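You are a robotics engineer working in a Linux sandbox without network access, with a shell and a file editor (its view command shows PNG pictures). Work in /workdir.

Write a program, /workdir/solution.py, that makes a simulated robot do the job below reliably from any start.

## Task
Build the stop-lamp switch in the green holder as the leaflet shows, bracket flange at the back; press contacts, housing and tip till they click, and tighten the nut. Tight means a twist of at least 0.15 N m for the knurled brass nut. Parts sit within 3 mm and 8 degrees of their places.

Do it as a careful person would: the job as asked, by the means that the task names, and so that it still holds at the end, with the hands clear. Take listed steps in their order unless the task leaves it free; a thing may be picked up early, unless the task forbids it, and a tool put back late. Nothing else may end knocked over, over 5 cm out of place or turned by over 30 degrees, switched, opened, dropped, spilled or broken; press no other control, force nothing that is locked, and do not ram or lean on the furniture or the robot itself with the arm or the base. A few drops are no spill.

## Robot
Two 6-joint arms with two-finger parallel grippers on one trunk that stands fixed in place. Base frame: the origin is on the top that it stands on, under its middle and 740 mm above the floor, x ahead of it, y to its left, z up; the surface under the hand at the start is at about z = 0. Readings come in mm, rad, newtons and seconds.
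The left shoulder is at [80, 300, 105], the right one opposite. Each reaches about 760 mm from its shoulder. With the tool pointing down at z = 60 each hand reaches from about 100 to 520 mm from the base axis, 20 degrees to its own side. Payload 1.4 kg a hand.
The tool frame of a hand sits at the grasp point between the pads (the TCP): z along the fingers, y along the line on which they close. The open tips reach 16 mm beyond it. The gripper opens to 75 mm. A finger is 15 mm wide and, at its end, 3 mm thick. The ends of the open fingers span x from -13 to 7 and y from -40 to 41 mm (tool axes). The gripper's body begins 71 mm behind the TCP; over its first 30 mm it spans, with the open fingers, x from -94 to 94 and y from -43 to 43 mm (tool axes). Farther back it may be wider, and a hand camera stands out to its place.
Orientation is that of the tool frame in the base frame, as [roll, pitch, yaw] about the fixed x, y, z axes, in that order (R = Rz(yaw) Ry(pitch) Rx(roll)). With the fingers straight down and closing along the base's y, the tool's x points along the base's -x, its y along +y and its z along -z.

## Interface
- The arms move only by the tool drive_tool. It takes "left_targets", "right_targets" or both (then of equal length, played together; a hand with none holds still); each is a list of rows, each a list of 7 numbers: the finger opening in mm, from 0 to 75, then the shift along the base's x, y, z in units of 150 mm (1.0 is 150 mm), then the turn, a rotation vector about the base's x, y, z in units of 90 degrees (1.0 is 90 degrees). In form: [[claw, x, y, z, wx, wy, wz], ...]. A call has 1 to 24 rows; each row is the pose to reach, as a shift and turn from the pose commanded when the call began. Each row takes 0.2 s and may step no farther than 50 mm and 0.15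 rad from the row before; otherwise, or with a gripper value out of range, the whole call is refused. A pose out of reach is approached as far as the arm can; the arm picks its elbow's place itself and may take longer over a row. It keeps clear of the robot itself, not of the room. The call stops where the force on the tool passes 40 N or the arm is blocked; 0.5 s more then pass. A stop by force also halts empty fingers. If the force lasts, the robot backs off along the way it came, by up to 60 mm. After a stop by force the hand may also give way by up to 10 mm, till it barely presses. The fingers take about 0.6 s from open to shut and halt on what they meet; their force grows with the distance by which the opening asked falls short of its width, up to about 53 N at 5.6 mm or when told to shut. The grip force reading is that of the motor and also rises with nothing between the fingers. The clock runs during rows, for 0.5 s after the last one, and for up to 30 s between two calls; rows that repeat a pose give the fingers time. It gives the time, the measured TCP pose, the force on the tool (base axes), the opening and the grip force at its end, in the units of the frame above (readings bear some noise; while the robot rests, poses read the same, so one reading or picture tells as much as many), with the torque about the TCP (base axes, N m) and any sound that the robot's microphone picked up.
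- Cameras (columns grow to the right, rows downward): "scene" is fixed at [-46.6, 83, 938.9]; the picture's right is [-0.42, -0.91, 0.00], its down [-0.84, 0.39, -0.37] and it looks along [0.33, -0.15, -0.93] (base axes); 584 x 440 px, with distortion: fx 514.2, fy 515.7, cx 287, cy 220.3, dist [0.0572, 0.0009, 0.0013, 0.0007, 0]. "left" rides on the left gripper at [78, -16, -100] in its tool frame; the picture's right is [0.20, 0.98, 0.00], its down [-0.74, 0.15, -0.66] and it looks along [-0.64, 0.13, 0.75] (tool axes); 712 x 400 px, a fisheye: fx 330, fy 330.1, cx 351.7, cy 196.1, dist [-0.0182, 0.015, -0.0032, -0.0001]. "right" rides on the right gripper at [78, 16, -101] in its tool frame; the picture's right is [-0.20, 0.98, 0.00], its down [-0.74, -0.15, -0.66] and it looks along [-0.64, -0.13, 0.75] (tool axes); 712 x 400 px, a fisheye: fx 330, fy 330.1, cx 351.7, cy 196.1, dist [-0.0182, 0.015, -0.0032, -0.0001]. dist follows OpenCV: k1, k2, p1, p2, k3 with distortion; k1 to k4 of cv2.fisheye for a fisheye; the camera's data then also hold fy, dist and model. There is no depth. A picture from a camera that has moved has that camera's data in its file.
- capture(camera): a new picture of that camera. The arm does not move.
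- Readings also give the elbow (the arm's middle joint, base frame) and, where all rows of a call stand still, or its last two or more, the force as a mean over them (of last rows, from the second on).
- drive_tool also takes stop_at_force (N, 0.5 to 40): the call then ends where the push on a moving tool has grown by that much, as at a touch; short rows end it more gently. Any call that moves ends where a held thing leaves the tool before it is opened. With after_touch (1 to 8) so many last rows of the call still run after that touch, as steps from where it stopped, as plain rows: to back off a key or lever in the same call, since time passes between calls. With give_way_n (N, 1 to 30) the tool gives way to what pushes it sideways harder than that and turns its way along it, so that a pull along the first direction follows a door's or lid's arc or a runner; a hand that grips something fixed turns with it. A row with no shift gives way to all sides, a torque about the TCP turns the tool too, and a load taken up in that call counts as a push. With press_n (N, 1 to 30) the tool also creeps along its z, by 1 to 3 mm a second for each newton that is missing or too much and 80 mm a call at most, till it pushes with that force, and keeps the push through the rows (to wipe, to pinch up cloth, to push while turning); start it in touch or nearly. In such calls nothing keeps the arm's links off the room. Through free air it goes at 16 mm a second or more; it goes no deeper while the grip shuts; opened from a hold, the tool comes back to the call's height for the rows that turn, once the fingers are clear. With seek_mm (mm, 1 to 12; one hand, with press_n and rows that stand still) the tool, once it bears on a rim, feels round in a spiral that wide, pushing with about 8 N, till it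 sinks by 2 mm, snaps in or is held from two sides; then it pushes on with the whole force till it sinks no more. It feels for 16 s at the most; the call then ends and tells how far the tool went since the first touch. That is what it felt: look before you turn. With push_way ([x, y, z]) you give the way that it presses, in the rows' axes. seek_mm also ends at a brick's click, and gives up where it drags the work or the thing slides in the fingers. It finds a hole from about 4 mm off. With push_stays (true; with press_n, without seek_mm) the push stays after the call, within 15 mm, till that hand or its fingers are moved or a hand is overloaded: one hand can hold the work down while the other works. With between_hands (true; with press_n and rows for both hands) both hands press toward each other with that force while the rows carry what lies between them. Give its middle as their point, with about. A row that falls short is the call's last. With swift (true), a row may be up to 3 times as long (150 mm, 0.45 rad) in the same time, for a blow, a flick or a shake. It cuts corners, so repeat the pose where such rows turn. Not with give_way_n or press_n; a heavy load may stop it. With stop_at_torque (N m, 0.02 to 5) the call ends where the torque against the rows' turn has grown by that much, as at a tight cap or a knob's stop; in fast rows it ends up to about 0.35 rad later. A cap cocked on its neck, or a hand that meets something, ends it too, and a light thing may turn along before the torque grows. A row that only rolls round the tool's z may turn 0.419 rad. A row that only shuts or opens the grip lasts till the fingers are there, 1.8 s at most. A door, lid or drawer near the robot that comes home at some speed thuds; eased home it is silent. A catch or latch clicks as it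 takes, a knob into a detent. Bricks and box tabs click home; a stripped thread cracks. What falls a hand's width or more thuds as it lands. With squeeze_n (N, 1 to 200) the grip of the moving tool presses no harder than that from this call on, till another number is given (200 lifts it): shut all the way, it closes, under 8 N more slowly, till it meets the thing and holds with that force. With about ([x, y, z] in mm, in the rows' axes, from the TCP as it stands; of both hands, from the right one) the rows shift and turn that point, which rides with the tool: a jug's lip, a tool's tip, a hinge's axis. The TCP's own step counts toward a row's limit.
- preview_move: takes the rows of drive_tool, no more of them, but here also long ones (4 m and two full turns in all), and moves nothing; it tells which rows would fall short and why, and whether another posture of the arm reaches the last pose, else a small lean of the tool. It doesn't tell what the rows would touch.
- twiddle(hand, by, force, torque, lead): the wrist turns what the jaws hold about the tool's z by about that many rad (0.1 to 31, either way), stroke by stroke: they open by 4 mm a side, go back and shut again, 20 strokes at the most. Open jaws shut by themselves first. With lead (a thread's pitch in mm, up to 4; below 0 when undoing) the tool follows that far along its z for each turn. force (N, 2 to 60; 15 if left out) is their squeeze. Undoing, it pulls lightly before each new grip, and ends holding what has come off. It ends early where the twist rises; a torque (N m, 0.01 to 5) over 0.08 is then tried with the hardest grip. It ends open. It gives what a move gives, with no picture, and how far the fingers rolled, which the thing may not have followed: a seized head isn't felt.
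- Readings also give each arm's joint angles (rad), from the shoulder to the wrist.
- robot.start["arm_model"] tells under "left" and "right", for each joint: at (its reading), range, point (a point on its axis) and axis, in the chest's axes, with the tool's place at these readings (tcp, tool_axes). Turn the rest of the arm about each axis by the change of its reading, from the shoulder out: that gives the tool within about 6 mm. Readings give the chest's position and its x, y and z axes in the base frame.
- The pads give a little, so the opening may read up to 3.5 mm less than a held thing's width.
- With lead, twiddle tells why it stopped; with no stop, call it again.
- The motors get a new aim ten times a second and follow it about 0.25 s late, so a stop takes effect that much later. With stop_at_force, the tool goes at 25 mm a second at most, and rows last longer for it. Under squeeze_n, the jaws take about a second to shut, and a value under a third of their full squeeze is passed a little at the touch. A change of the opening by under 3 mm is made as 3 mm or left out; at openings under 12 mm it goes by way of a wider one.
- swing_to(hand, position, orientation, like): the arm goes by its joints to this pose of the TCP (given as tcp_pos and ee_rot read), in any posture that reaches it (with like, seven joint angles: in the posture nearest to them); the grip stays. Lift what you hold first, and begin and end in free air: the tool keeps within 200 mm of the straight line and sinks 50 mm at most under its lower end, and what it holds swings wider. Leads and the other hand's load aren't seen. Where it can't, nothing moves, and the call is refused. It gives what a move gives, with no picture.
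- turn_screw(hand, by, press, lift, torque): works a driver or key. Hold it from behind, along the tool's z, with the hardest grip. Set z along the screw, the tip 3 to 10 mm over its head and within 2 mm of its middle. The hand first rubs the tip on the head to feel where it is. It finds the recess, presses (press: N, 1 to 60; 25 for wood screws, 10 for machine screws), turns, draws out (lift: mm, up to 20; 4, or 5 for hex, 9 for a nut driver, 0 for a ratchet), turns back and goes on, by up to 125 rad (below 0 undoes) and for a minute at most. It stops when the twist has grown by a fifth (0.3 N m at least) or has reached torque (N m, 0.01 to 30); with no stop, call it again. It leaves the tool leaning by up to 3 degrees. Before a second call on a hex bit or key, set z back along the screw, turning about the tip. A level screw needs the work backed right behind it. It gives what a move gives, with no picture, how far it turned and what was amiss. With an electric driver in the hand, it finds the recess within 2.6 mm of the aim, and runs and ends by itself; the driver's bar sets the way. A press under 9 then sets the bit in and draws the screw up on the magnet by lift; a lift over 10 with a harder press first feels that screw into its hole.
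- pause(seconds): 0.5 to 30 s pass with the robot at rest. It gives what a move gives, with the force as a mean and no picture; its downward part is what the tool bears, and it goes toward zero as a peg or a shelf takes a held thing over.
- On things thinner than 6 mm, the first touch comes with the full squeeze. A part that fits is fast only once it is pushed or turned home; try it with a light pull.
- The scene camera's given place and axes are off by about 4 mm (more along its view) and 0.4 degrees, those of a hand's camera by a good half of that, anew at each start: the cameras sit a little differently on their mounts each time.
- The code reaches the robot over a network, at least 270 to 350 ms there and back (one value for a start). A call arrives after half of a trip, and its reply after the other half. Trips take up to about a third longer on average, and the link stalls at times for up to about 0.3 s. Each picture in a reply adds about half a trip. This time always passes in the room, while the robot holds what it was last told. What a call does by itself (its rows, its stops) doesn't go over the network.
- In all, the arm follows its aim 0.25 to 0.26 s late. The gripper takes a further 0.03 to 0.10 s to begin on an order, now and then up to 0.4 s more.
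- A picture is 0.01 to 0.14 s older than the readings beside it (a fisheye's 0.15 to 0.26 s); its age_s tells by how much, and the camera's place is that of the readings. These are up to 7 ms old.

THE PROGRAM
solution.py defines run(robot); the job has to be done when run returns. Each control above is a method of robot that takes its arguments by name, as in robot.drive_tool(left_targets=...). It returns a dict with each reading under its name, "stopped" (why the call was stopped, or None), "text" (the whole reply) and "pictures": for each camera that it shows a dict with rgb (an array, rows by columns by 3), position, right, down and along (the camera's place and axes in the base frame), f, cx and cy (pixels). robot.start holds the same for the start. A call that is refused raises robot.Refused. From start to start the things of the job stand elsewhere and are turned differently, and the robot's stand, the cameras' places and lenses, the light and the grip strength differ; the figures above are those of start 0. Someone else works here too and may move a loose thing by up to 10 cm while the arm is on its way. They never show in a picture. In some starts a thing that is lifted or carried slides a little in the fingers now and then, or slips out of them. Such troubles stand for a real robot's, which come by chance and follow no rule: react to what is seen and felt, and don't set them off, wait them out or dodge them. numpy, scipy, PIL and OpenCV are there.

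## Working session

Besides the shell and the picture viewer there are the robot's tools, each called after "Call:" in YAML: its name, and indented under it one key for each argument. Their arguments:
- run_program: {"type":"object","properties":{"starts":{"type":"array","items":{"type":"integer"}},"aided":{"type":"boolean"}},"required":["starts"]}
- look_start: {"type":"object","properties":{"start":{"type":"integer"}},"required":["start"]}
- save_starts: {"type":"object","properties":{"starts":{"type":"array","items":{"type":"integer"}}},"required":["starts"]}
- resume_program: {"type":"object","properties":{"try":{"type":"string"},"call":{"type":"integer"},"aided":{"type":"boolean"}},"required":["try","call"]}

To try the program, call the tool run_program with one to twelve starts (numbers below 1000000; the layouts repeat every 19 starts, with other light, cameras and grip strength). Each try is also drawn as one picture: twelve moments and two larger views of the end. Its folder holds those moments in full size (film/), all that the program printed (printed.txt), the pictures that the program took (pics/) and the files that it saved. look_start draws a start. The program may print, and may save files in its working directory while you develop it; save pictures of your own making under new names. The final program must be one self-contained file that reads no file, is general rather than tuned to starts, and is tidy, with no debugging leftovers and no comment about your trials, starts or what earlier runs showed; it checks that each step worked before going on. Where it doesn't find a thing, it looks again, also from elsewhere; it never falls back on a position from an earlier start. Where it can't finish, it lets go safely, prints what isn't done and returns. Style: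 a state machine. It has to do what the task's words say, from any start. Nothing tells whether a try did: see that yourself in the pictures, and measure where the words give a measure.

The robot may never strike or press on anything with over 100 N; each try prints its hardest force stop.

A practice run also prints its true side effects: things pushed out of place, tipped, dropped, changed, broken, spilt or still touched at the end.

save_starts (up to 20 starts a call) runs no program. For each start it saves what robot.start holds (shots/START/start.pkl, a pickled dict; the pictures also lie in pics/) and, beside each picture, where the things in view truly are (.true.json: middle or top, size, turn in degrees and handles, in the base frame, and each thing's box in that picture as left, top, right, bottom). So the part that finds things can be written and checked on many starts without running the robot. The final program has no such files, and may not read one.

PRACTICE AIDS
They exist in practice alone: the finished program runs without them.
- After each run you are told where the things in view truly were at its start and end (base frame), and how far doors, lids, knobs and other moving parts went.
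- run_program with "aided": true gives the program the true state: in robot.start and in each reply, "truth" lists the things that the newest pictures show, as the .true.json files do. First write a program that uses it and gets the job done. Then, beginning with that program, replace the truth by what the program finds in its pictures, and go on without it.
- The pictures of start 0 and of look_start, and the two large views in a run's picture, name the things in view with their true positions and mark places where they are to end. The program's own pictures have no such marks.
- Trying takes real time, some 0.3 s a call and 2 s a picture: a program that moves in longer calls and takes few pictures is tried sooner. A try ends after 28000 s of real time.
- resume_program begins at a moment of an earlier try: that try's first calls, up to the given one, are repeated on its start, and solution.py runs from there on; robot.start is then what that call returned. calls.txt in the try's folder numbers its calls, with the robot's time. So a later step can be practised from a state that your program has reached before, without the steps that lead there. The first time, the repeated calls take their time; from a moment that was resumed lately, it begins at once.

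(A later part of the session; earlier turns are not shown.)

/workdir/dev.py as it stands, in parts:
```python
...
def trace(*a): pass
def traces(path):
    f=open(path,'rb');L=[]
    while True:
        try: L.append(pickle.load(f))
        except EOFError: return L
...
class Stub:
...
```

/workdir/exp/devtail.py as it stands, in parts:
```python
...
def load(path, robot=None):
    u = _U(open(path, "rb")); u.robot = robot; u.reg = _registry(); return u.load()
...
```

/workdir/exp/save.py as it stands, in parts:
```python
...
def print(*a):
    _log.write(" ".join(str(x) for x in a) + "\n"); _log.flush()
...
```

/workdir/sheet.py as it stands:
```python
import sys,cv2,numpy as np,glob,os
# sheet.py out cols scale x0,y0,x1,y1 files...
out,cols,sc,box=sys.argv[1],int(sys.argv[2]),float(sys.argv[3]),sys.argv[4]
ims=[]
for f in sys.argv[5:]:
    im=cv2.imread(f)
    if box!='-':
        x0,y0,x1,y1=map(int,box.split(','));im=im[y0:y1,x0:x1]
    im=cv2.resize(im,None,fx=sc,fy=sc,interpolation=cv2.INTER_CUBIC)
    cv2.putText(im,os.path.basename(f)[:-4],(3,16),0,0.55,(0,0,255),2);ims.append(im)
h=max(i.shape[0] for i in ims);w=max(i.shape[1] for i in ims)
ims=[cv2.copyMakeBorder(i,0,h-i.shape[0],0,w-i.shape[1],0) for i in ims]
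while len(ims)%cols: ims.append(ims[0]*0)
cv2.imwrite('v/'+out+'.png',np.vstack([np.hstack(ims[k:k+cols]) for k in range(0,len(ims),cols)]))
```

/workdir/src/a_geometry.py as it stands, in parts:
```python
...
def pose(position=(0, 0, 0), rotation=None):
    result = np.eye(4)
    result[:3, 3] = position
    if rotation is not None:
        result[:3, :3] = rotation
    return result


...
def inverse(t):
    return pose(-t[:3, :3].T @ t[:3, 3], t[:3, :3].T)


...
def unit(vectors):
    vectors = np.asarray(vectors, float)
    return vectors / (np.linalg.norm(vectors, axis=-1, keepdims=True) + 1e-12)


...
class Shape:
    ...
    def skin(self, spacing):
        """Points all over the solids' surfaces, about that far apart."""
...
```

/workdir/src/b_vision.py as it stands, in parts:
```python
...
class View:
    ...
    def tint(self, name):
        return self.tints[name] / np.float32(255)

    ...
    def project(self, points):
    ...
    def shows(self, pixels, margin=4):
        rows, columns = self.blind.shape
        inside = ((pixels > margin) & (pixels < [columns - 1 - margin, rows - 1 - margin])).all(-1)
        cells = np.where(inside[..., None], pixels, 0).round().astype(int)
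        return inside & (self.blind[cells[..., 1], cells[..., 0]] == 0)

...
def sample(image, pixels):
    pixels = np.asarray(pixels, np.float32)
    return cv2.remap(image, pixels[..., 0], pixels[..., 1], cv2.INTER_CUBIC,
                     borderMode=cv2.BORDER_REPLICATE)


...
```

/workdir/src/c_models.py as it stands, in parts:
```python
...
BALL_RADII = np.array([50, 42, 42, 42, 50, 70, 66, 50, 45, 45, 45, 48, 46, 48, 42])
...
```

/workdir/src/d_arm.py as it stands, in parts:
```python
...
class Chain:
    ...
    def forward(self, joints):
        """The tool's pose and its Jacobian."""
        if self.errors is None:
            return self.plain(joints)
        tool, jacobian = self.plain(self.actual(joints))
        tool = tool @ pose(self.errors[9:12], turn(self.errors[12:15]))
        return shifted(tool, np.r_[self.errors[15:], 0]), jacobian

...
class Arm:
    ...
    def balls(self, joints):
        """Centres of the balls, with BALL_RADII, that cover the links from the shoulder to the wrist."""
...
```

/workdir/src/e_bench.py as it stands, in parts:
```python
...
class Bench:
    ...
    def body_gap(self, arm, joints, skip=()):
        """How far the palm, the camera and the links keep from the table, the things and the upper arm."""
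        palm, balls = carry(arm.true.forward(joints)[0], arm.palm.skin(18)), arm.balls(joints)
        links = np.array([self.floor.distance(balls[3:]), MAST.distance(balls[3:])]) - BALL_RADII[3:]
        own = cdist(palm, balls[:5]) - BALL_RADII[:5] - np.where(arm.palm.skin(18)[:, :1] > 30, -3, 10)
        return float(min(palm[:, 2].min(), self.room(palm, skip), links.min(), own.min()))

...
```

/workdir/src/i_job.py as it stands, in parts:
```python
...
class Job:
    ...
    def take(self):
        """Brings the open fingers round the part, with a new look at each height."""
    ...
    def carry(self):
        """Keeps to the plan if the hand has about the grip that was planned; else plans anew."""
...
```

```bash
cd /workdir && ls runs/027_start38/snap/*.jpg | sed -n '/044[0-9]/,$p' | head -40; python3 sheet.py a 3 1 - runs/027_start38/snap/0444*.jpg runs/027_start38/snap/0460*.jpg runs/027_start38/snap/0463*.jpg runs/027_start38/snap/0465*.jpg runs/027_start38/snap/0484*.jpg
```

```text
runs/027_start38/snap/0444_bracket_grasp.jpg
runs/027_start38/snap/0452_bracket_audit.jpg
runs/027_start38/snap/0460_bracket_find.jpg
runs/027_start38/snap/0463_bracket_take.jpg
runs/027_start38/snap/0465_bracket_take.jpg
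runs/027_start38/snap/0473_bracket_audit.jpg
runs/027_start38/snap/0479_bracket_find.jpg
runs/027_start38/snap/0482_bracket_take.jpg
runs/027_start38/snap/0484_bracket_take.jpg
runs/027_start38/snap/0493_bracket_audit.jpg
runs/027_start38/snap/0500_bracket_find.jpg
runs/027_start38/snap/0503_bracket_take.jpg
runs/027_start38/snap/0505_bracket_take.jpg
runs/027_start38/snap/0513_bracket_audit.jpg
runs/027_start38/snap/0519_bracket_find.jpg
runs/027_start38/snap/0522_bracket_take.jpg
runs/027_start38/snap/0525_bracket_take.jpg
runs/027_start38/snap/0534_bracket_audit.jpg
runs/027_start38/snap/0540_bracket_find.jpg
runs/027_start38/snap/0542_bracket_take.jpg
runs/027_start38/snap/0544_bracket_take.jpg
runs/027_start38/snap/0554_bracket_take.jpg
runs/027_start38/snap/0572_bracket_grasp.jpg
runs/027_start38/snap/0574_bracket_put_down.jpg
runs/027_start38/snap/0583_bracket_take.jpg
runs/027_start38/snap/0585_bracket_take.jpg
runs/027_start38/snap/0592_bracket_audit.jpg
runs/027_start38/snap/0598_bracket_find.jpg
runs/027_start38/snap/0600_bracket_take.jpg
runs/027_start38/snap/0602_bracket_take.jpg
runs/027_start38/snap/0611_bracket_audit.jpg
runs/027_start38/snap/0618_bracket_find.jpg
runs/027_start38/snap/0620_bracket_take.jpg
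runs/027_start38/snap/0623_bracket_take.jpg
runs/027_start38/snap/0631_bracket_audit.jpg
runs/027_start38/snap/0637_bracket_find.jpg
runs/027_start38/snap/0639_bracket_take.jpg
runs/027_start38/snap/0644_bracket_take.jpg
runs/027_start38/snap/0653_bracket_audit.jpg
runs/027_start38/snap/0659_bracket_find.jpg
```

View /workdir/v/a.png

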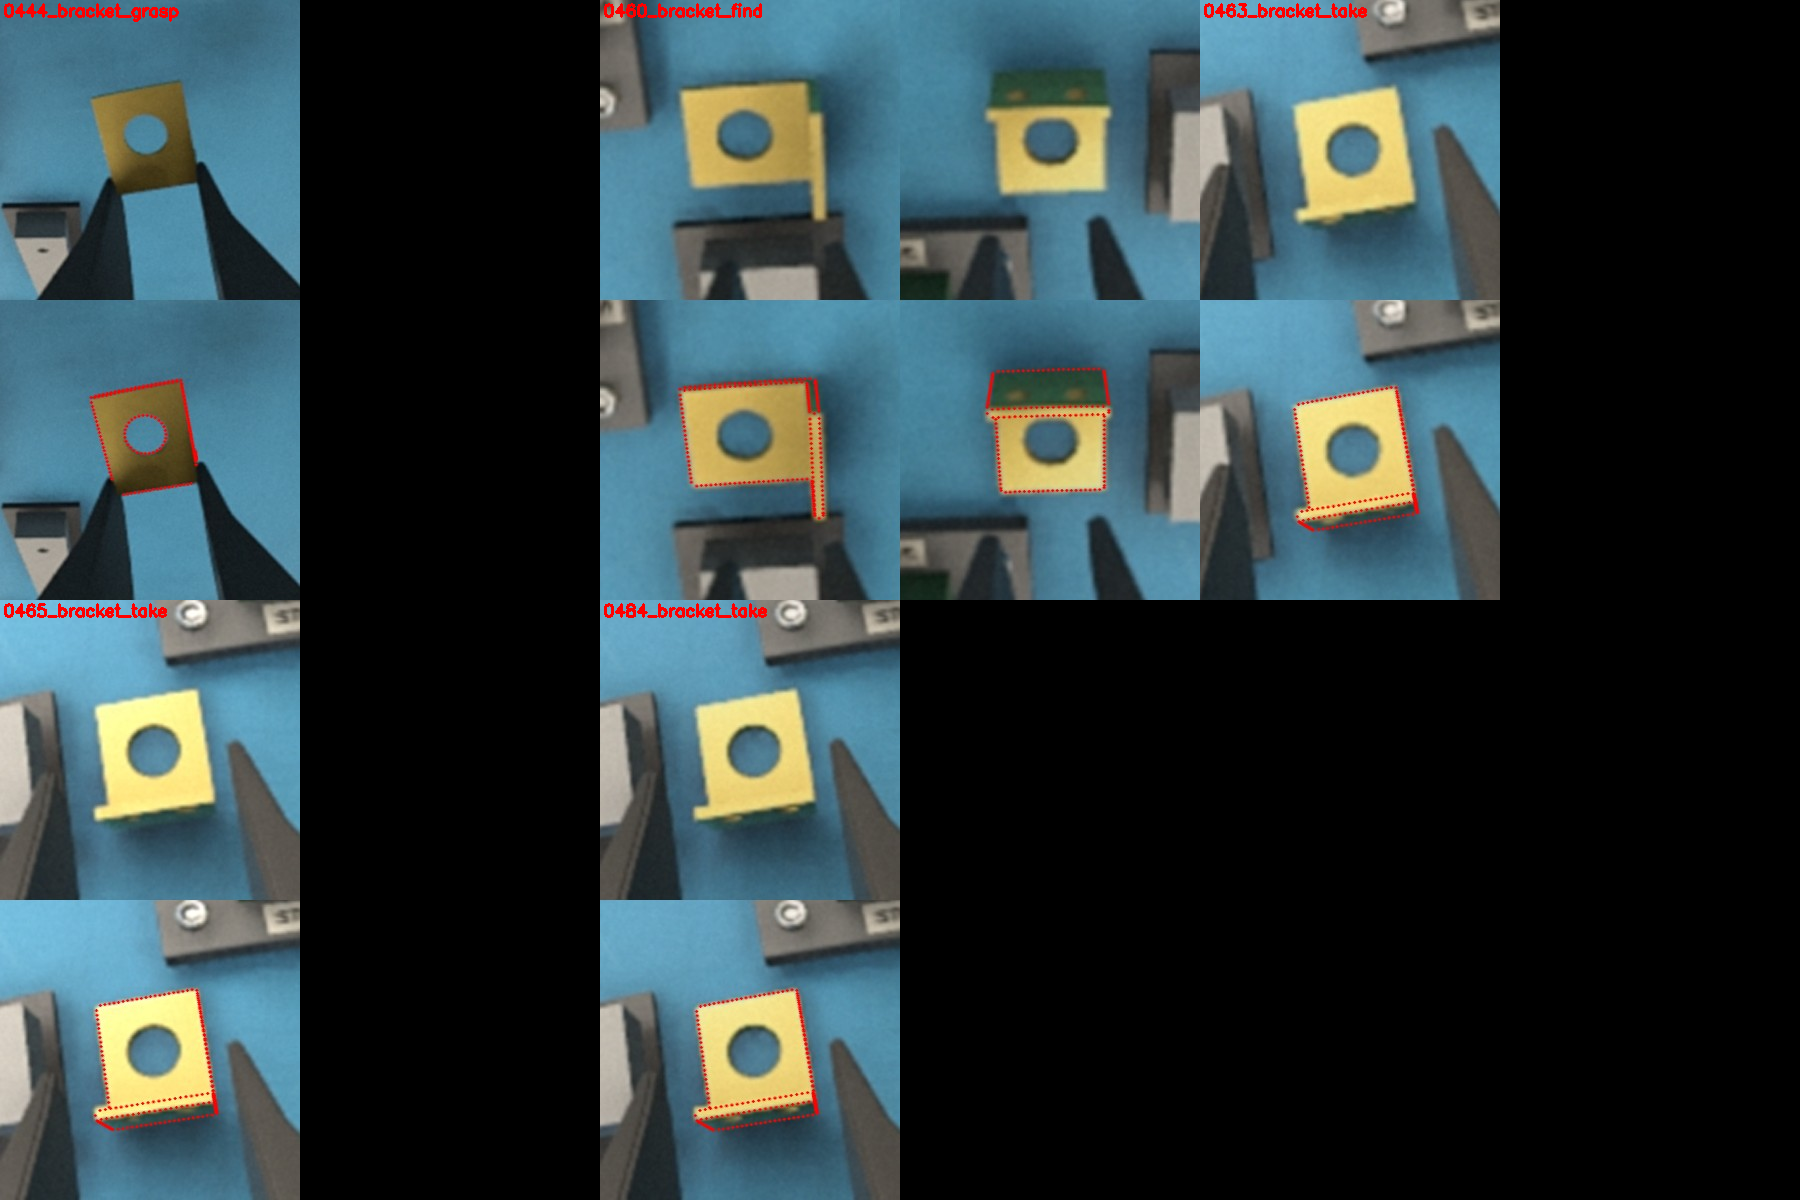

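```bash
cd /workdir && cat > t4.py <<'EOF'
from dev import *
T=traces('runs/027_start38/trace.pkl')
for c,ck in ((466,'0460'),(467,'0460'),(486,'0479'),(585,'0580'),(586,'0580'),(603,'0598'),(624,'0618')):
    job=load(glob.glob(f'runs/027_start38/ck/{ck}*take.pkl')[0],Stub())['job'];b=job.bench;a=b.right
    e=[t for t in T if t['call']==c] or [t for t in T if t['call']==c-1];e=e[0]
    for q in (e['read'],e['batch'][-1]):
        tool=a.true.forward(q)[0];sk=a.palm.skin(18);P=carry(tool,sk);i=P[:,2].argmin();B=a.balls(q);j=(B[3:,2]-BALL_RADII[3:]).argmin()+3
        print(c,q.round(2),tool[:3,3].round(),tool[:3,0].round(2),'palm',P[i].round(),sk[i],'ball',j,B[j].round(),round(b.body_gap(a,q,('bracket',))))
    print('    ',e['reply']['right_contact_force'],e['reply']['right_wrist_torque'],job.hold.tool[:3,3].round())
EOF
python3 t4.py; ls runs/027_start38/film
```

```text
466 [ 1.49  0.23  2.33  0.46  2.39 -1.65] [245. -28.  36.] [ 0.68 -0.01  0.73] palm [129. -78.  15.] [-94.  50. -71.] ball 14 [120. -28.  91.] 3
466 [ 1.48  0.25  2.34  0.42  2.37 -1.64] [245. -27.  28.] [ 0.69 -0.03  0.73] palm [149. -79.   7.] [-80.  54. -56.] ball 14 [120. -26.  84.] 4
     [-7.6, -7.2, 24.2] [0.34, 2.93, 0.89] [244. -27.  22.]
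467 [ 1.49  0.24  2.34  0.46  2.38 -1.65] [245. -29.  33.] [ 0.68 -0.    0.73] palm [149.  25.  12.] [-80. -54. -56.] ball 14 [120. -28.  88.] 3
467 [ 1.48  0.26  2.35  0.4   2.34 -1.64] [244. -26.  19.] [ 0.71 -0.03  0.7 ] palm [146. -78.   2.] [-80.  54. -56.] ball 14 [121. -25.  80.] 2
     [-10.2, -7.7, 31.7] [0.35, 3.57, 1.06] [244. -27.  22.]
486 [ 1.49  0.23  2.34  0.46  2.39 -1.65] [245. -28.  37.] [ 0.68 -0.01  0.74] palm [129. -77.  15.] [-94.  50. -71.] ball 14 [119. -27.  92.] 2
486 [ 1.48  0.26  2.35  0.4   2.34 -1.66] [243. -26.  18.] [ 0.71 -0.01  0.7 ] palm [147. -79.   1.] [-80.  54. -56.] ball 14 [120. -26.  79.] 1
     [-4.3, -4.2, 14.7] [0.25, 1.71, 0.34] [244. -27.  22.]
585 [ 0.46 -0.46  2.87  0.44  0.8   1.99] [159. -91.  43.] [-0.12  0.69  0.71] palm [ 230. -176.   25.] [-80.  54. -56.] ball 14 [ 182. -213.  102.] 17
585 [ 0.47 -0.47  2.86  0.45  0.78  2.01] [158. -89.  48.] [-0.12  0.68  0.72] palm [ 229. -173.   28.] [-80.  54. -56.] ball 14 [ 182. -211.  105.] 18
     [-0.1, -1.1, 1.3] [-0.04, 0.02, 0.02] [159. -93.  22.]
586 [ 0.45 -0.42  2.9   0.38  0.78  1.98] [156. -93.  33.] [-0.12  0.69  0.72] palm [ 226. -177.   14.] [-80.  54. -56.] ball 14 [ 180. -215.   92.] 14
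586 [ 0.47 -0.38  2.92  0.3   0.78  1.99] [156. -89.  29.] [-0.14  0.67  0.73] palm [ 229. -172.    9.] [-80.  54. -56.] ball 14 [ 181. -211.   86.] 9
     [-3.1, -0.7, 3.7] [-0.61, -0.31, -0.29] [159. -93.  22.]
603 [ 0.44 -0.41  2.9   0.39  0.78  1.97] [156. -94.  33.] [-0.12  0.69  0.72] palm [ 227. -178.   14.] [-80.  54. -56.] ball 14 [ 180. -216.   91.] 14
603 [ 0.46 -0.35  2.93  0.25  0.78  1.98] [158. -90.  24.] [-0.14  0.67  0.73] palm [ 124. -195.    4.] [-80. -54. -56.] ball 14 [ 182. -213.   81.] 4
     [-2.4, -1.4, 5.5] [-0.8, -0.36, -0.33] [160. -92.  22.]
624 [ 0.45 -0.41  2.9   0.38  0.78  1.98] [155. -94.  33.] [-0.12  0.69  0.72] palm [ 226. -178.   13.] [-80.  54. -56.] ball 14 [ 180. -215.   91.] 13
624 [ 0.46 -0.35  2.93  0.26  0.79  2.  ] [159. -91.  23.] [-0.13  0.69  0.72] palm [ 230. -175.    4.] [-80.  54. -56.] ball 14 [ 182. -213.   81.] 4
     [-1.2, -1.2, 4.9] [-0.74, -0.33, -0.31] [160. -92.  22.]
00_0s.png
01_34s.png
02_88s.png
03_152s.png
04_218s.png
05_336s.png
06_463s.png
07_712s.png
08_880s.png
09_1048s.png
10_1295s.png
11_1486s.png
```

```bash
cd /workdir && cat > t4.py <<'EOF'
from dev import *
ims=[]
for f in sorted(glob.glob('runs/027_start*/snap/*_align.pkl'))[::7]:
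    d=load(f)
    if len(d['views'])<2: continue
    vr,vl=d['views'];tool=vr.pose@inverse(load(glob.glob(f.split('snap')[0]+'ck/*base_find.pkl')[0],Stub())['job'].bench.right.mount) if 0 else None
    ims.append((f,vr,vl))
out=[];mounts={}
for f,vr,vl in ims:
    r=f.split('snap')[0]
    if r not in mounts: mounts[r]=load(sorted(glob.glob(r+'ck/*base_find.pkl'))[0],Stub())['job'].bench.right.mount
    tool=vr.pose@inverse(mounts[r]);e=carry(inverse(tool),vl.eye);P=vl.project(carry(tool,[(-97,0,-52),(-94,0,-71)]))
    if abs(unit(e-[-60,0,-60])[1])>0.85 and vl.shows(P).all():
        im=vl.rgb[...,::-1].copy();im=np.uint8(255*(im/255.)**0.55);im=cv2.resize(im,None,fx=2,fy=2,interpolation=cv2.INTER_CUBIC)
        for y in (0,):
            for p,c in (((-97,y,-52),(0,0,255)),((-94,y,-71),(0,255,0)),((-80,y,-56),(255,0,0)),((-55.6,y,-40),(0,255,255)),((0,0,16),(0,255,255))):
                cv2.circle(im,tuple(int(v) for v in vl.project(carry(tool,p))*2),4,c,-1)
        c=np.int32(vl.project(carry(tool,(-45,0,-45)))*2);x0=np.clip(c[0]-300,0,824);y0=np.clip(c[1]-250,0,300)
        out.append(im[y0:y0+500,x0:x0+600])
    if len(out)==4: break
print(len(out));cv2.imwrite('v/a.png',np.vstack([np.hstack(out[:2]),np.hstack(out[2:4])]) if len(out)==4 else np.hstack(out))
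EOF
python3 t4.py
```

```text
1
```

View /workdir/v/a.png

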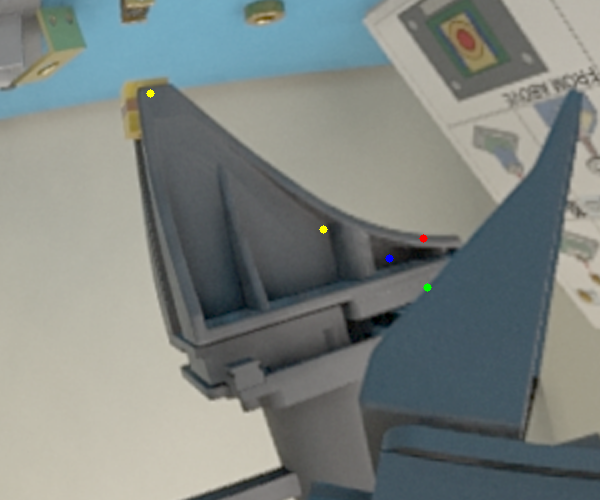

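```bash
cd /workdir && cat > t4.py <<'EOF'
from dev import *
out=[];mounts={}
for f in sorted(glob.glob('runs/027_start*/snap/*_insert.pkl'))[::2]:
    d=load(f)
    if len(d['views'])<2: continue
    vr,vl=d['views'];r=f.split('snap')[0]
    if r not in mounts: mounts[r]=load(sorted(glob.glob(r+'ck/*base_find.pkl'))[0],Stub())['job'].bench.right.mount
    tool=vr.pose@inverse(mounts[r]);e=carry(inverse(tool),vl.eye);P=vl.project(carry(tool,[(-125,0,-52),(-94,0,-71)]))
    if not vl.shows(P).all() or sample(vl.tint('table')*0+1,P).min()<0: continue
    fing=np.vstack([carry(p,s.skin(2)) for s,p in vl.hand[:2]]);U=vl.project(carry(vl.pose,fing))
    if cdist(P,U).min()<12: continue
    s=abs(unit(e-[-90,0,-55])[1]);op=2*abs((vr.hand[0][1][:3,3]-vr.hand[1][1][:3,3])@inverse(mounts[r])[:3,1])/2
    if s>0.6:
        im=vl.rgb[...,::-1].copy();im=np.uint8(255*(im/255.)**0.55);im=cv2.resize(im,None,fx=3,fy=3,interpolation=cv2.INTER_CUBIC)
        y=np.sign(e[1])*(op/2+4)
        for x in range(-120,11,10):
            for z in range(-80,11,10):
                cv2.circle(im,tuple(int(v) for v in vl.project(carry(tool,(x,y,z)))*3+1),3 if x%50==0 or z%50==0 else 2,(0,0,255) if x%50==0 or z%50==0 else (0,255,255),-1)
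        c=np.int32(vl.project(carry(tool,(-55,0,-40)))*3);x0=np.clip(c[0]-375,0,2136-750);y0=np.clip(c[1]-300,0,600)
        out.append((s,im[y0:y0+600,x0:x0+750],e.round(),op))
out.sort(key=lambda o:-o[0]);print(len(out),[(o[2],o[3]) for o in out[:4]]);out=[o[1] for o in out]
cv2.imwrite('v/a.png',np.vstack([np.hstack(out[:2]),np.hstack(out[2:4])]) if len(out)>=4 else np.hstack(out))
EOF
python3 t4.py
```

```text
7 [(array([-107.,  196.,  -97.]), np.float64(27.800000000000004)), (array([-139.,  168.,  -22.]), np.float64(27.700000000000006)), (array([-155.,  167.,  -92.]), np.float64(27.699999999999996)), (array([-158.,  167., -118.]), np.float64(27.699999999999996))]
```

View /workdir/v/a.png

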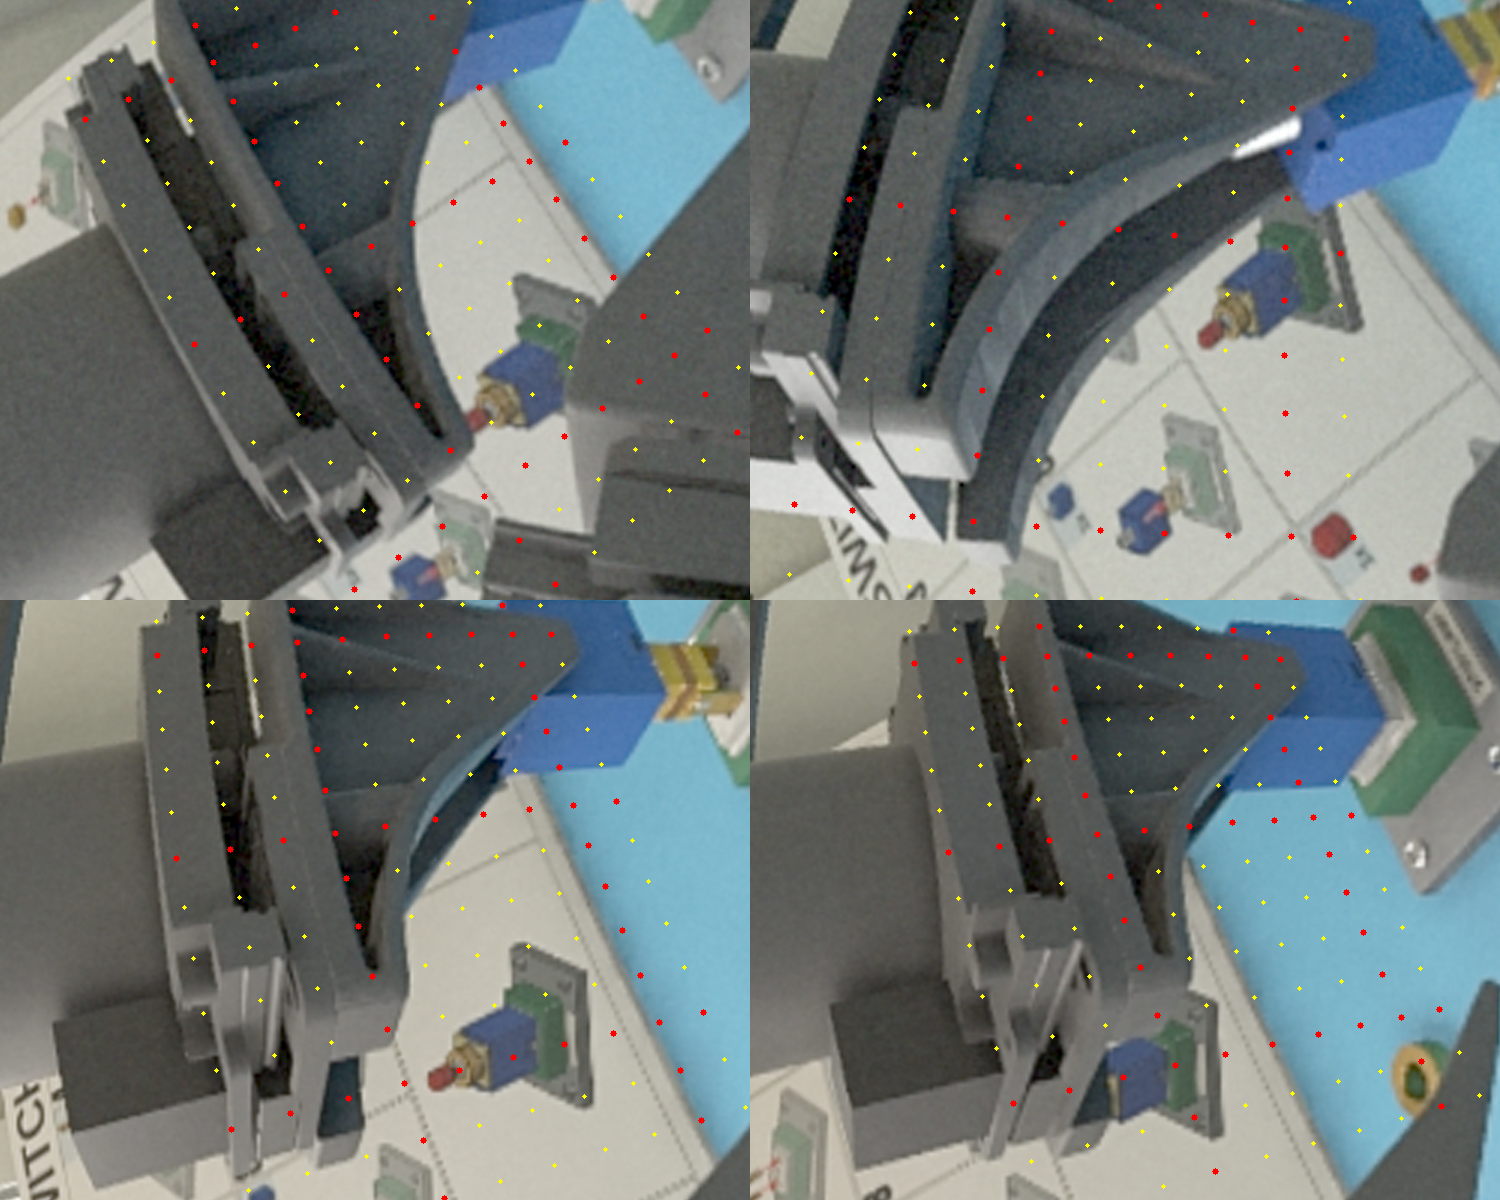

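```bash
cd /workdir && W=600 ./lg 027 38 | grep -v "EXTRA" | sed -n '/^\[659\] way/,$p' | grep -v "check\|audit\|locate\|STOPPED" | cut -c1-600 | head -40; echo; W=330 ./lg 027 46 | sed -n '/== find spring/,$p' | grep -v "check\|audit\|locate spring 0" | head -70
```

```text
[659] way 40.5 315606 593 {right <-167.8 11.3 2.0 t180 y-79> c4.9 lean37 cl-169 w26 o35 d0.0 tip[19.1  0.  -7.9]} {right <-168.4 10.4 17.8 t106 y-80> c11.4 lean36 cl-170 w26 o35 d3.3 tip[19.1  0.  -7.9]} {right <-167.6 5.6 18.0 t90 y-150> c3.3 lean30 cl-170 w26 o35 d0.0 tip[13.3  0.  -0.6]} {right <-166.5 1.9 23.3 t12 y140> c13.9 lean48 cl-130 w26 o35 d0.0 tip[13.3  0.  -0.6]} {right <-160.2 -3.4 7.8 t34 y140> c2.3 lean26 cl-130 w26 o35 d0.0 tip[19.5  0.  -1.6]} {right <0.6 -0.7 60.0 t0 y3> c4.7 lean8 cl93 w26 o31 d1.5 tip[19.5  0.  -1.6]}
[661] register right 1 0.84 727 (-0.0 0.9 -3.0 | 0.1 -0.1 -0.4)
[661] sight 0.75 True (-0.5 -0.3 -0.5 | -0.1 -0.1 -0.1)
[662] take 19.8 (-0.2 1.0 0.6 | -0.0 -0.2 0.0)
[663] register right 1 0.86 638 (-1.1 1.1 -1.7 | -0.0 -0.4 0.2)
[663] sight 0.89 True (-0.2 -0.4 0.8 | -0.5 -0.2 0.0)
[665] take 1.0 (0.2 -0.1 -0.8 | 0.1 -0.0 -0.2)
[666] sight 0.84 True (0.0 -0.1 0.4 | -0.7 -0.3 0.0)
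[669] take 0.0 (-0.0 -0.1 0.4 | 0.0 0.0 0.1)
[671] moves 8:-0.5,-0.5,1.2
[672] moves 7:-0.5,-1.2,1.0
[673] moves 6:-0.5,-1.2,1.1
[674] moves 5:-0.5,-1.1,1.5
[674] moves 3:-0.4,-1.0,2.6(5N)
[674] ground 3.1314517674348537 [-1.8 -3.1  5.3]
[681] shut 24.8 26 36.6
[683] weigh 1 0.75 0.92 79 (-0.3 0.5 0.1 | -0.3 0.6 -0.6) 24.8
[683] carry {right <-168.4 10.4 17.8 t106 y-80> c11.4 lean36 cl-170 w26 o35 d3.3 tip[19.1  0.  -7.9]}
[683] == put_down bracket t=1433 cpu=359 mem=460
[683] TROUBLE put_down the way there is blocked
[683] == recover bracket t=1433 cpu=360 mem=460
[684] carry {right <-168.4 10.4 17.8 t106 y-80> c11.4 lean36 cl-170 w26 o35 d3.3 tip[19.1  0.  -7.9]}
[684] == put_down bracket t=1436 cpu=360 mem=460
[684] TROUBLE put_down the way there is blocked
[684] == recover bracket t=1436 cpu=361 mem=460
[685] way 41.3 315641 403 {right <-159.2 5.1 17.8 t106 y-160> c11.5 lean37 cl109 w26 o35 d3.3 tip[18.6 -0.3 -8.2]} {left <-163.8 3.4 18.0 t90 y-150> c5.1 lean37 cl-70 w26 o35 d0.0 tip[12.1  0.  -2.4]} {left <-166.5 2.6 23.3 t12 y-140> c12.7 lean41 cl130 w26 o35 d0.0 tip[12.1  0.  -2.4]} {right <-160.3 7.9 7.8 t34 y-140> c0.0 lean4 cl130 w26 o35 d0.0 tip[16.9  0.  -5.6]} {right <-160.2 -3.4 7.8 t34 y140> c5.0 lean4 cl50 w26 o31 d0.0 tip[16.9  0.  -5.6]} {right <-160.2 -3.4 7.8 t34 y140> c2.3 lean26 cl-130 w26 o35 d0.0 tip[19.5  0.  -1.6]} {right <0.6 -0.7 60.0 t0 y3> c4.7 lean8 cl93 w26 o31 d1.
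[685] carry {right <-159.2 5.1 17.8 t106 y-160> c11.5 lean37 cl109 w26 o35 d3.3 tip[18.6 -0.3 -8.2]}
[685] == put_down bracket t=1438 cpu=384 mem=460
[687] weigh 1 0.87 0.92 83 (-0.1 0.2 0.3 | -0.6 0.8 0.0) 24.8
[689] moves 24:-0.4,-0.5,-1.1
[690] moves 22:1.5,0.9,1.0(8N)
[691] == give_up bracket t=1478 cpu=385 mem=460
[691] == park bracket t=1478 cpu=385 mem=460

[204] == find spring t=384 cpu=55 mem=283
[204] way 1.5 7618 24 {right <-156.0 120.5 -0.2 t0 y149> c0.0 lean0 cl150 w8 o17 d0.0 tip[ 0.  -0.8  9.2]} {right <0.4 -0.4 29.1 t0 y180> c1.5 lean0 cl-179 w8 o13 d4.5 tip[ 0.  -0.8  9.2]}
[208] sight 0.0 True (0.0 0.0 0.0 | 0.0 0.0 0.0)
[208] TROUBLE take it isn't where it was
[208] == recover spring t=398 cpu=57 mem=283
[215] == find spring t=412 cpu=58 mem=283
[218] register right 4 0.7 448 (1.1 1.8 -0.8 | -0.4 0.2 -0.1)
[218] locate spring 6 [(0.33, '<143.4 93.6 4.0 t90 y-166>'), (0.33, '<-72.6 339.6 4.0 t90 y109>'), (0.3, '<16.4 337.8 4.0 t90 y105>')]
[220] locate spring 5 [(0.66, '<-144.2 43.6 4.0 t90 y-167>'), (0.49, '<-50.7 -93.1 8.9 t90 y147>'), (0.41, '<-36.1 -6.1 12.0 t90 y179>')]
[224] inspect spring 0.63 <-144.6 44.3 4.0 t90 y-168>
[224] way 21.1 64462 425 {right <-144.6 44.3 4.0 t90 y-168> c0.8 lean8 cl-168 w8 o17 d0.0 tip[ 0.  -2.6 14.2]} {right <-199.6 63.5 4.0 t90 y58> c5.9 lean8 cl59 w8 o13 d0.7 tip[ 0.  -2.6 14.2]} {right <-199.6 63.5 4.0 t90 y58> c3.5 lean30 cl59 w8 o17 d0.0 tip[ 0.  -1.2 13.9]} {right <0.4 -0.4 29.1 t0 y-165> c10.8 lean60 cl-164 w8
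[226] sight 0.71 True (-0.3 -0.1 -0.1 | -0.0 -0.0 0.9)
[228] take 12.3 (-1.2 -0.5 0.0 | 0.1 0.1 -0.3)
[229] sight 0.73 True (0.1 0.2 0.4 | 0.0 0.0 -0.6)
[232] take 1.0 (0.2 1.3 -1.1 | 0.2 -0.1 -0.1)
[233] sight 0.65 True (0.1 0.3 0.4 | -0.1 -0.0 -1.8)
[235] take 0.0 (0.4 2.4 -2.4 | 0.7 0.0 0.1)
[244] moves 2:-0.6,-0.5,1.0(22N) 1:-0.5,-0.1,1.8(24N)
[244] ground 1.7639249496808915 [-0.5  3.  24. ]
[256] shut 0.0 8.2 25.0
[256] TROUBLE grasp the fingers didn't close on it as planned
[256] == recover spring t=491 cpu=72 mem=306
[262] == find spring t=502 cpu=72 mem=306
[264] locate spring 9 [(0.56, '<-158.0 24.4 4.0 t90 y127>'), (0.34, '<-69.7 75.2 8.9 t90 y90>'), (0.32, '<-33.9 -0.6 4.0 t90 y178>')]
[268] leaning 0.63 0.58 <-158.0 25.1 4.0 t83 y-54>
[268] inspect spring 0.63 <-157.3 25.7 4.0 t90 y124>
[268] way 16.6 64522 345 {left <-157.3 25.7 4.0 t90 y124> c2.4 lean23 cl124 w8 o17 d0.0 tip[ 0.  -1.1 14.1]} {left <-193.7 59.9 1.1 t18 y-1> c12.5 lean49 cl-0 w8 o17 d0.0 tip[ 0.  -1.1 14.1]} {right <-193.7 59.8 -0.2 t0 y134> c0.2 lean0 cl135 w8 o17 d0.0 tip[ 0.  -0.8  9.2]} {right <0.4 -0.4 29.1 t0 y180> c1.5 lean0 cl-179 w8 o1
[271] sight 0.55 True (-0.3 -1.2 -0.2 | 0.0 -0.0 2.5)
[272] take 11.9 (1.1 0.4 -0.0 | -0.2 -0.2 -0.2)
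[273] sight 0.7 True (0.4 0.1 -0.3 | 0.0 -0.0 -1.4)
[278] moves 12:0.0,-0.0,0.0 9:-0.5,0.8,-1.5 6:0.2,-0.3,0.7
[278] take 1.0 (0.2 -0.1 1.0 | 0.0 -0.2 0.2)
[279] sight 0.58 True (0.1 -0.1 -0.3 | -0.0 0.0 0.4)
[282] take 0.0 (0.4 0.5 -0.4 | 0.1 0.1 0.0)
[284] moves 1:0.2,-0.3,1.6(4N) 0:-0.3,-0.4,2.4(6N)
[284] ground 0.8242396367340312 [-1.   2.6  6.1]
[289] shut 0.0 8.2 28.5
[289] TROUBLE grasp the fingers didn't close on it as planned
[289] == recover spring t=530 cpu=86 mem=306
[298] == find spring t=588 cpu=87 mem=306
[301] locate spring 9 [(0.32, '<-157.6 -8.9 4.0 t90 y91>'), (0.26, '<-156.0 17.7 4.0 t90 y131>'), (0.25, '<154.3 -23.2 4.0 t90 y-161>')]
[303] locate spring 9 [(0.53, '<-198.2 -91.4 -0.2 t0 y-1>'), (0.36, '<-52.3 -89.8 8.9 t90 y97>'), (0.29, '<-84.5 -126.6 4.0 t90 y162>')]
[307] leaning 0.21 0.27 <-197.7 -84.8 1.4 t24 y-143>
[307] inspect spring 0.21 <-196.9 -89.4 -0.2 t0 y-1>
[309] locate spring 7 [(0.3, '<155.3 -103.4 4.0 t90 y-175>'), (0.28, '<-157.1 -13.8 4.0 t90 y127>'), (0.25, '<-72.8 96.6 8.9 t90 y-179>')]
[311] locate spring 15 [(0.35, '<-33.9 -37.8 4.0 t90 y-180>'), (0.35, '<-84.6 296.7 4.0 t90 y-154>'), (0.34, '<-48.0 -83.9 8.9 t90 y76>')]
[313] locate spring 6 [(0.45, '<-33.9 2.3 4.0 t90 y-179>'), (0.29, '<-143.9 -11.4 4.0 t90 y-111>'), (0.28, '<-155.9 18.7 4.0 t90 y124>')]
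[317] inspect spring 0.12 <-27.7 -0.6 4.0 t90 y-151>
[319] locate spring 10 [(0.33, '<-196.6 -88.5 -0.2 t0 y-1>'), (0.31, '<-48.8 -87.0 8.9 t90 y106>'), (0.28, '<-79.5 95.2 8.9 t90 y178>')]
[321] register right 4 0.56 99 (0.3 0.2 0.1 | 0.0 -0.2 -0.0)
[321] locate spring 1 [(0.22, '<22.8 -267.3 4.0 t90 y128>')]
[323] locate spring 8 [(0.44, '<-1.0 -46.8 4.0 t90 y87>'), (0.3, '<-33.7 -35.8 4.0 t90 y177>'), (0.21, '<-60.3 -177.3 8.9 t90 y-151>')]
[327] leaning 0.21 0.12 <-7.9 -44.3 3.9 t79 y-108>
[327] inspect spring 0.21 <1.7 -46.7 4.0 t90 y90>
[329] locate spring 6 [(0.35, '<176.5 -146.2 -0.2 t0 y-1>'), (0.24, '<16.0 -49.0 4.0 t90 y109>'), (0.19, '<-10.0 -361.1 4.0 t90 y90>')]
[331] locate spring 4 [(0.28, '<-65.0 71.3 8.9 t90 y92>'), (0.22, '<-14.6 -45.5 4.0 t90 y88>'), (0.12, '<4.5 -258.2 -0.2 t0 y-1>')]
[333] locate spring 9 [(0.35, '<-56.5 -179.9 4.0 t90 y-142>'), (0.32, '<-40.2 -32.4 12.0 t90 y-179>'), (0.31, '<-65.4 71.9 8.9 t90 y88>')]
[335] locate spring 9 [(0.35, '<-179.0 -106.7 4.0 t90 y-132>'), (0.28, '<-203.7 -91.8 4.0 t90 y160>'), (0.23, '<-57.6 -179.8 8.9 t90 y-141>')]
[337] locate spring 9 [(0.35, '<-156.1 19.1 4.0 t90 y124>'), (0.33, '<-66.7 78.0 4.0 t90 y89>'), (0.29, '<-157.0 -9.0 4.0 t90 y90>')]
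[339] locate spring 14 [(0.34, '<-156.0 18.4 4.0 t90 y129>'), (0.34, '<-33.8 -36.7 4.0 t90 y-179>'), (0.31, '<-46.6 -89.8 -0.2 t0 y-1>')]
[341] locate spring 3 [(0.27, '<-11.6 -26.7 12.0 t90 y88>'), (0.26, '<-54.7 74.5 8.9 t90 y89>'), (0.03, '<-57.4 110.9 4.0 t90 y178>')]
[343] locate spring 10 [(0.35, '<-50.9 -68.6 8.9 t90 y89>'), (0.25, '<-32.5 -0.7 4.0 t90 y-169>'), (0.25, '<-155.7 16.5 4.0 t90 y133>')]
[346] register left 1 0.89 502 (0.7 -2.8 0.7 | 0.3 0.4 0.2)
[346] locate spring 6 [(0.57, '<-184.5 -92.2 4.0 t90 y136>'), (0.44, '<27.0 319.5 4.0 t90 y111>'), (0.41, '<-145.3 -19.6 4.0 t90 y-122>')]
[351] leaning 0.21 0.21 <-185.8 -103.8 1.5 t25 y-23>
[351] inspect spring 0.21 <-184.1 -89.7 4.0 t90 y85>
[353] register left 2 0.8 447 (0.6 -1.9 1.3 | -0.2 -0.2 -0.0)
[355] inspect spring 0.15 <22.2 311.3 4.0 t90 y150>
[357] locate spring 7 [(0.47, '<100.5 323.5 4.0 t90 y123>'), (0.36, '<-44.0 -91.1 8.9 t90 y138>'), (0.25, '<-46.1 -71.4 8.9 t90 y93>')]
[361] inspect spring 0.16 <97.7 314.2 4.0 t90 y117>
```

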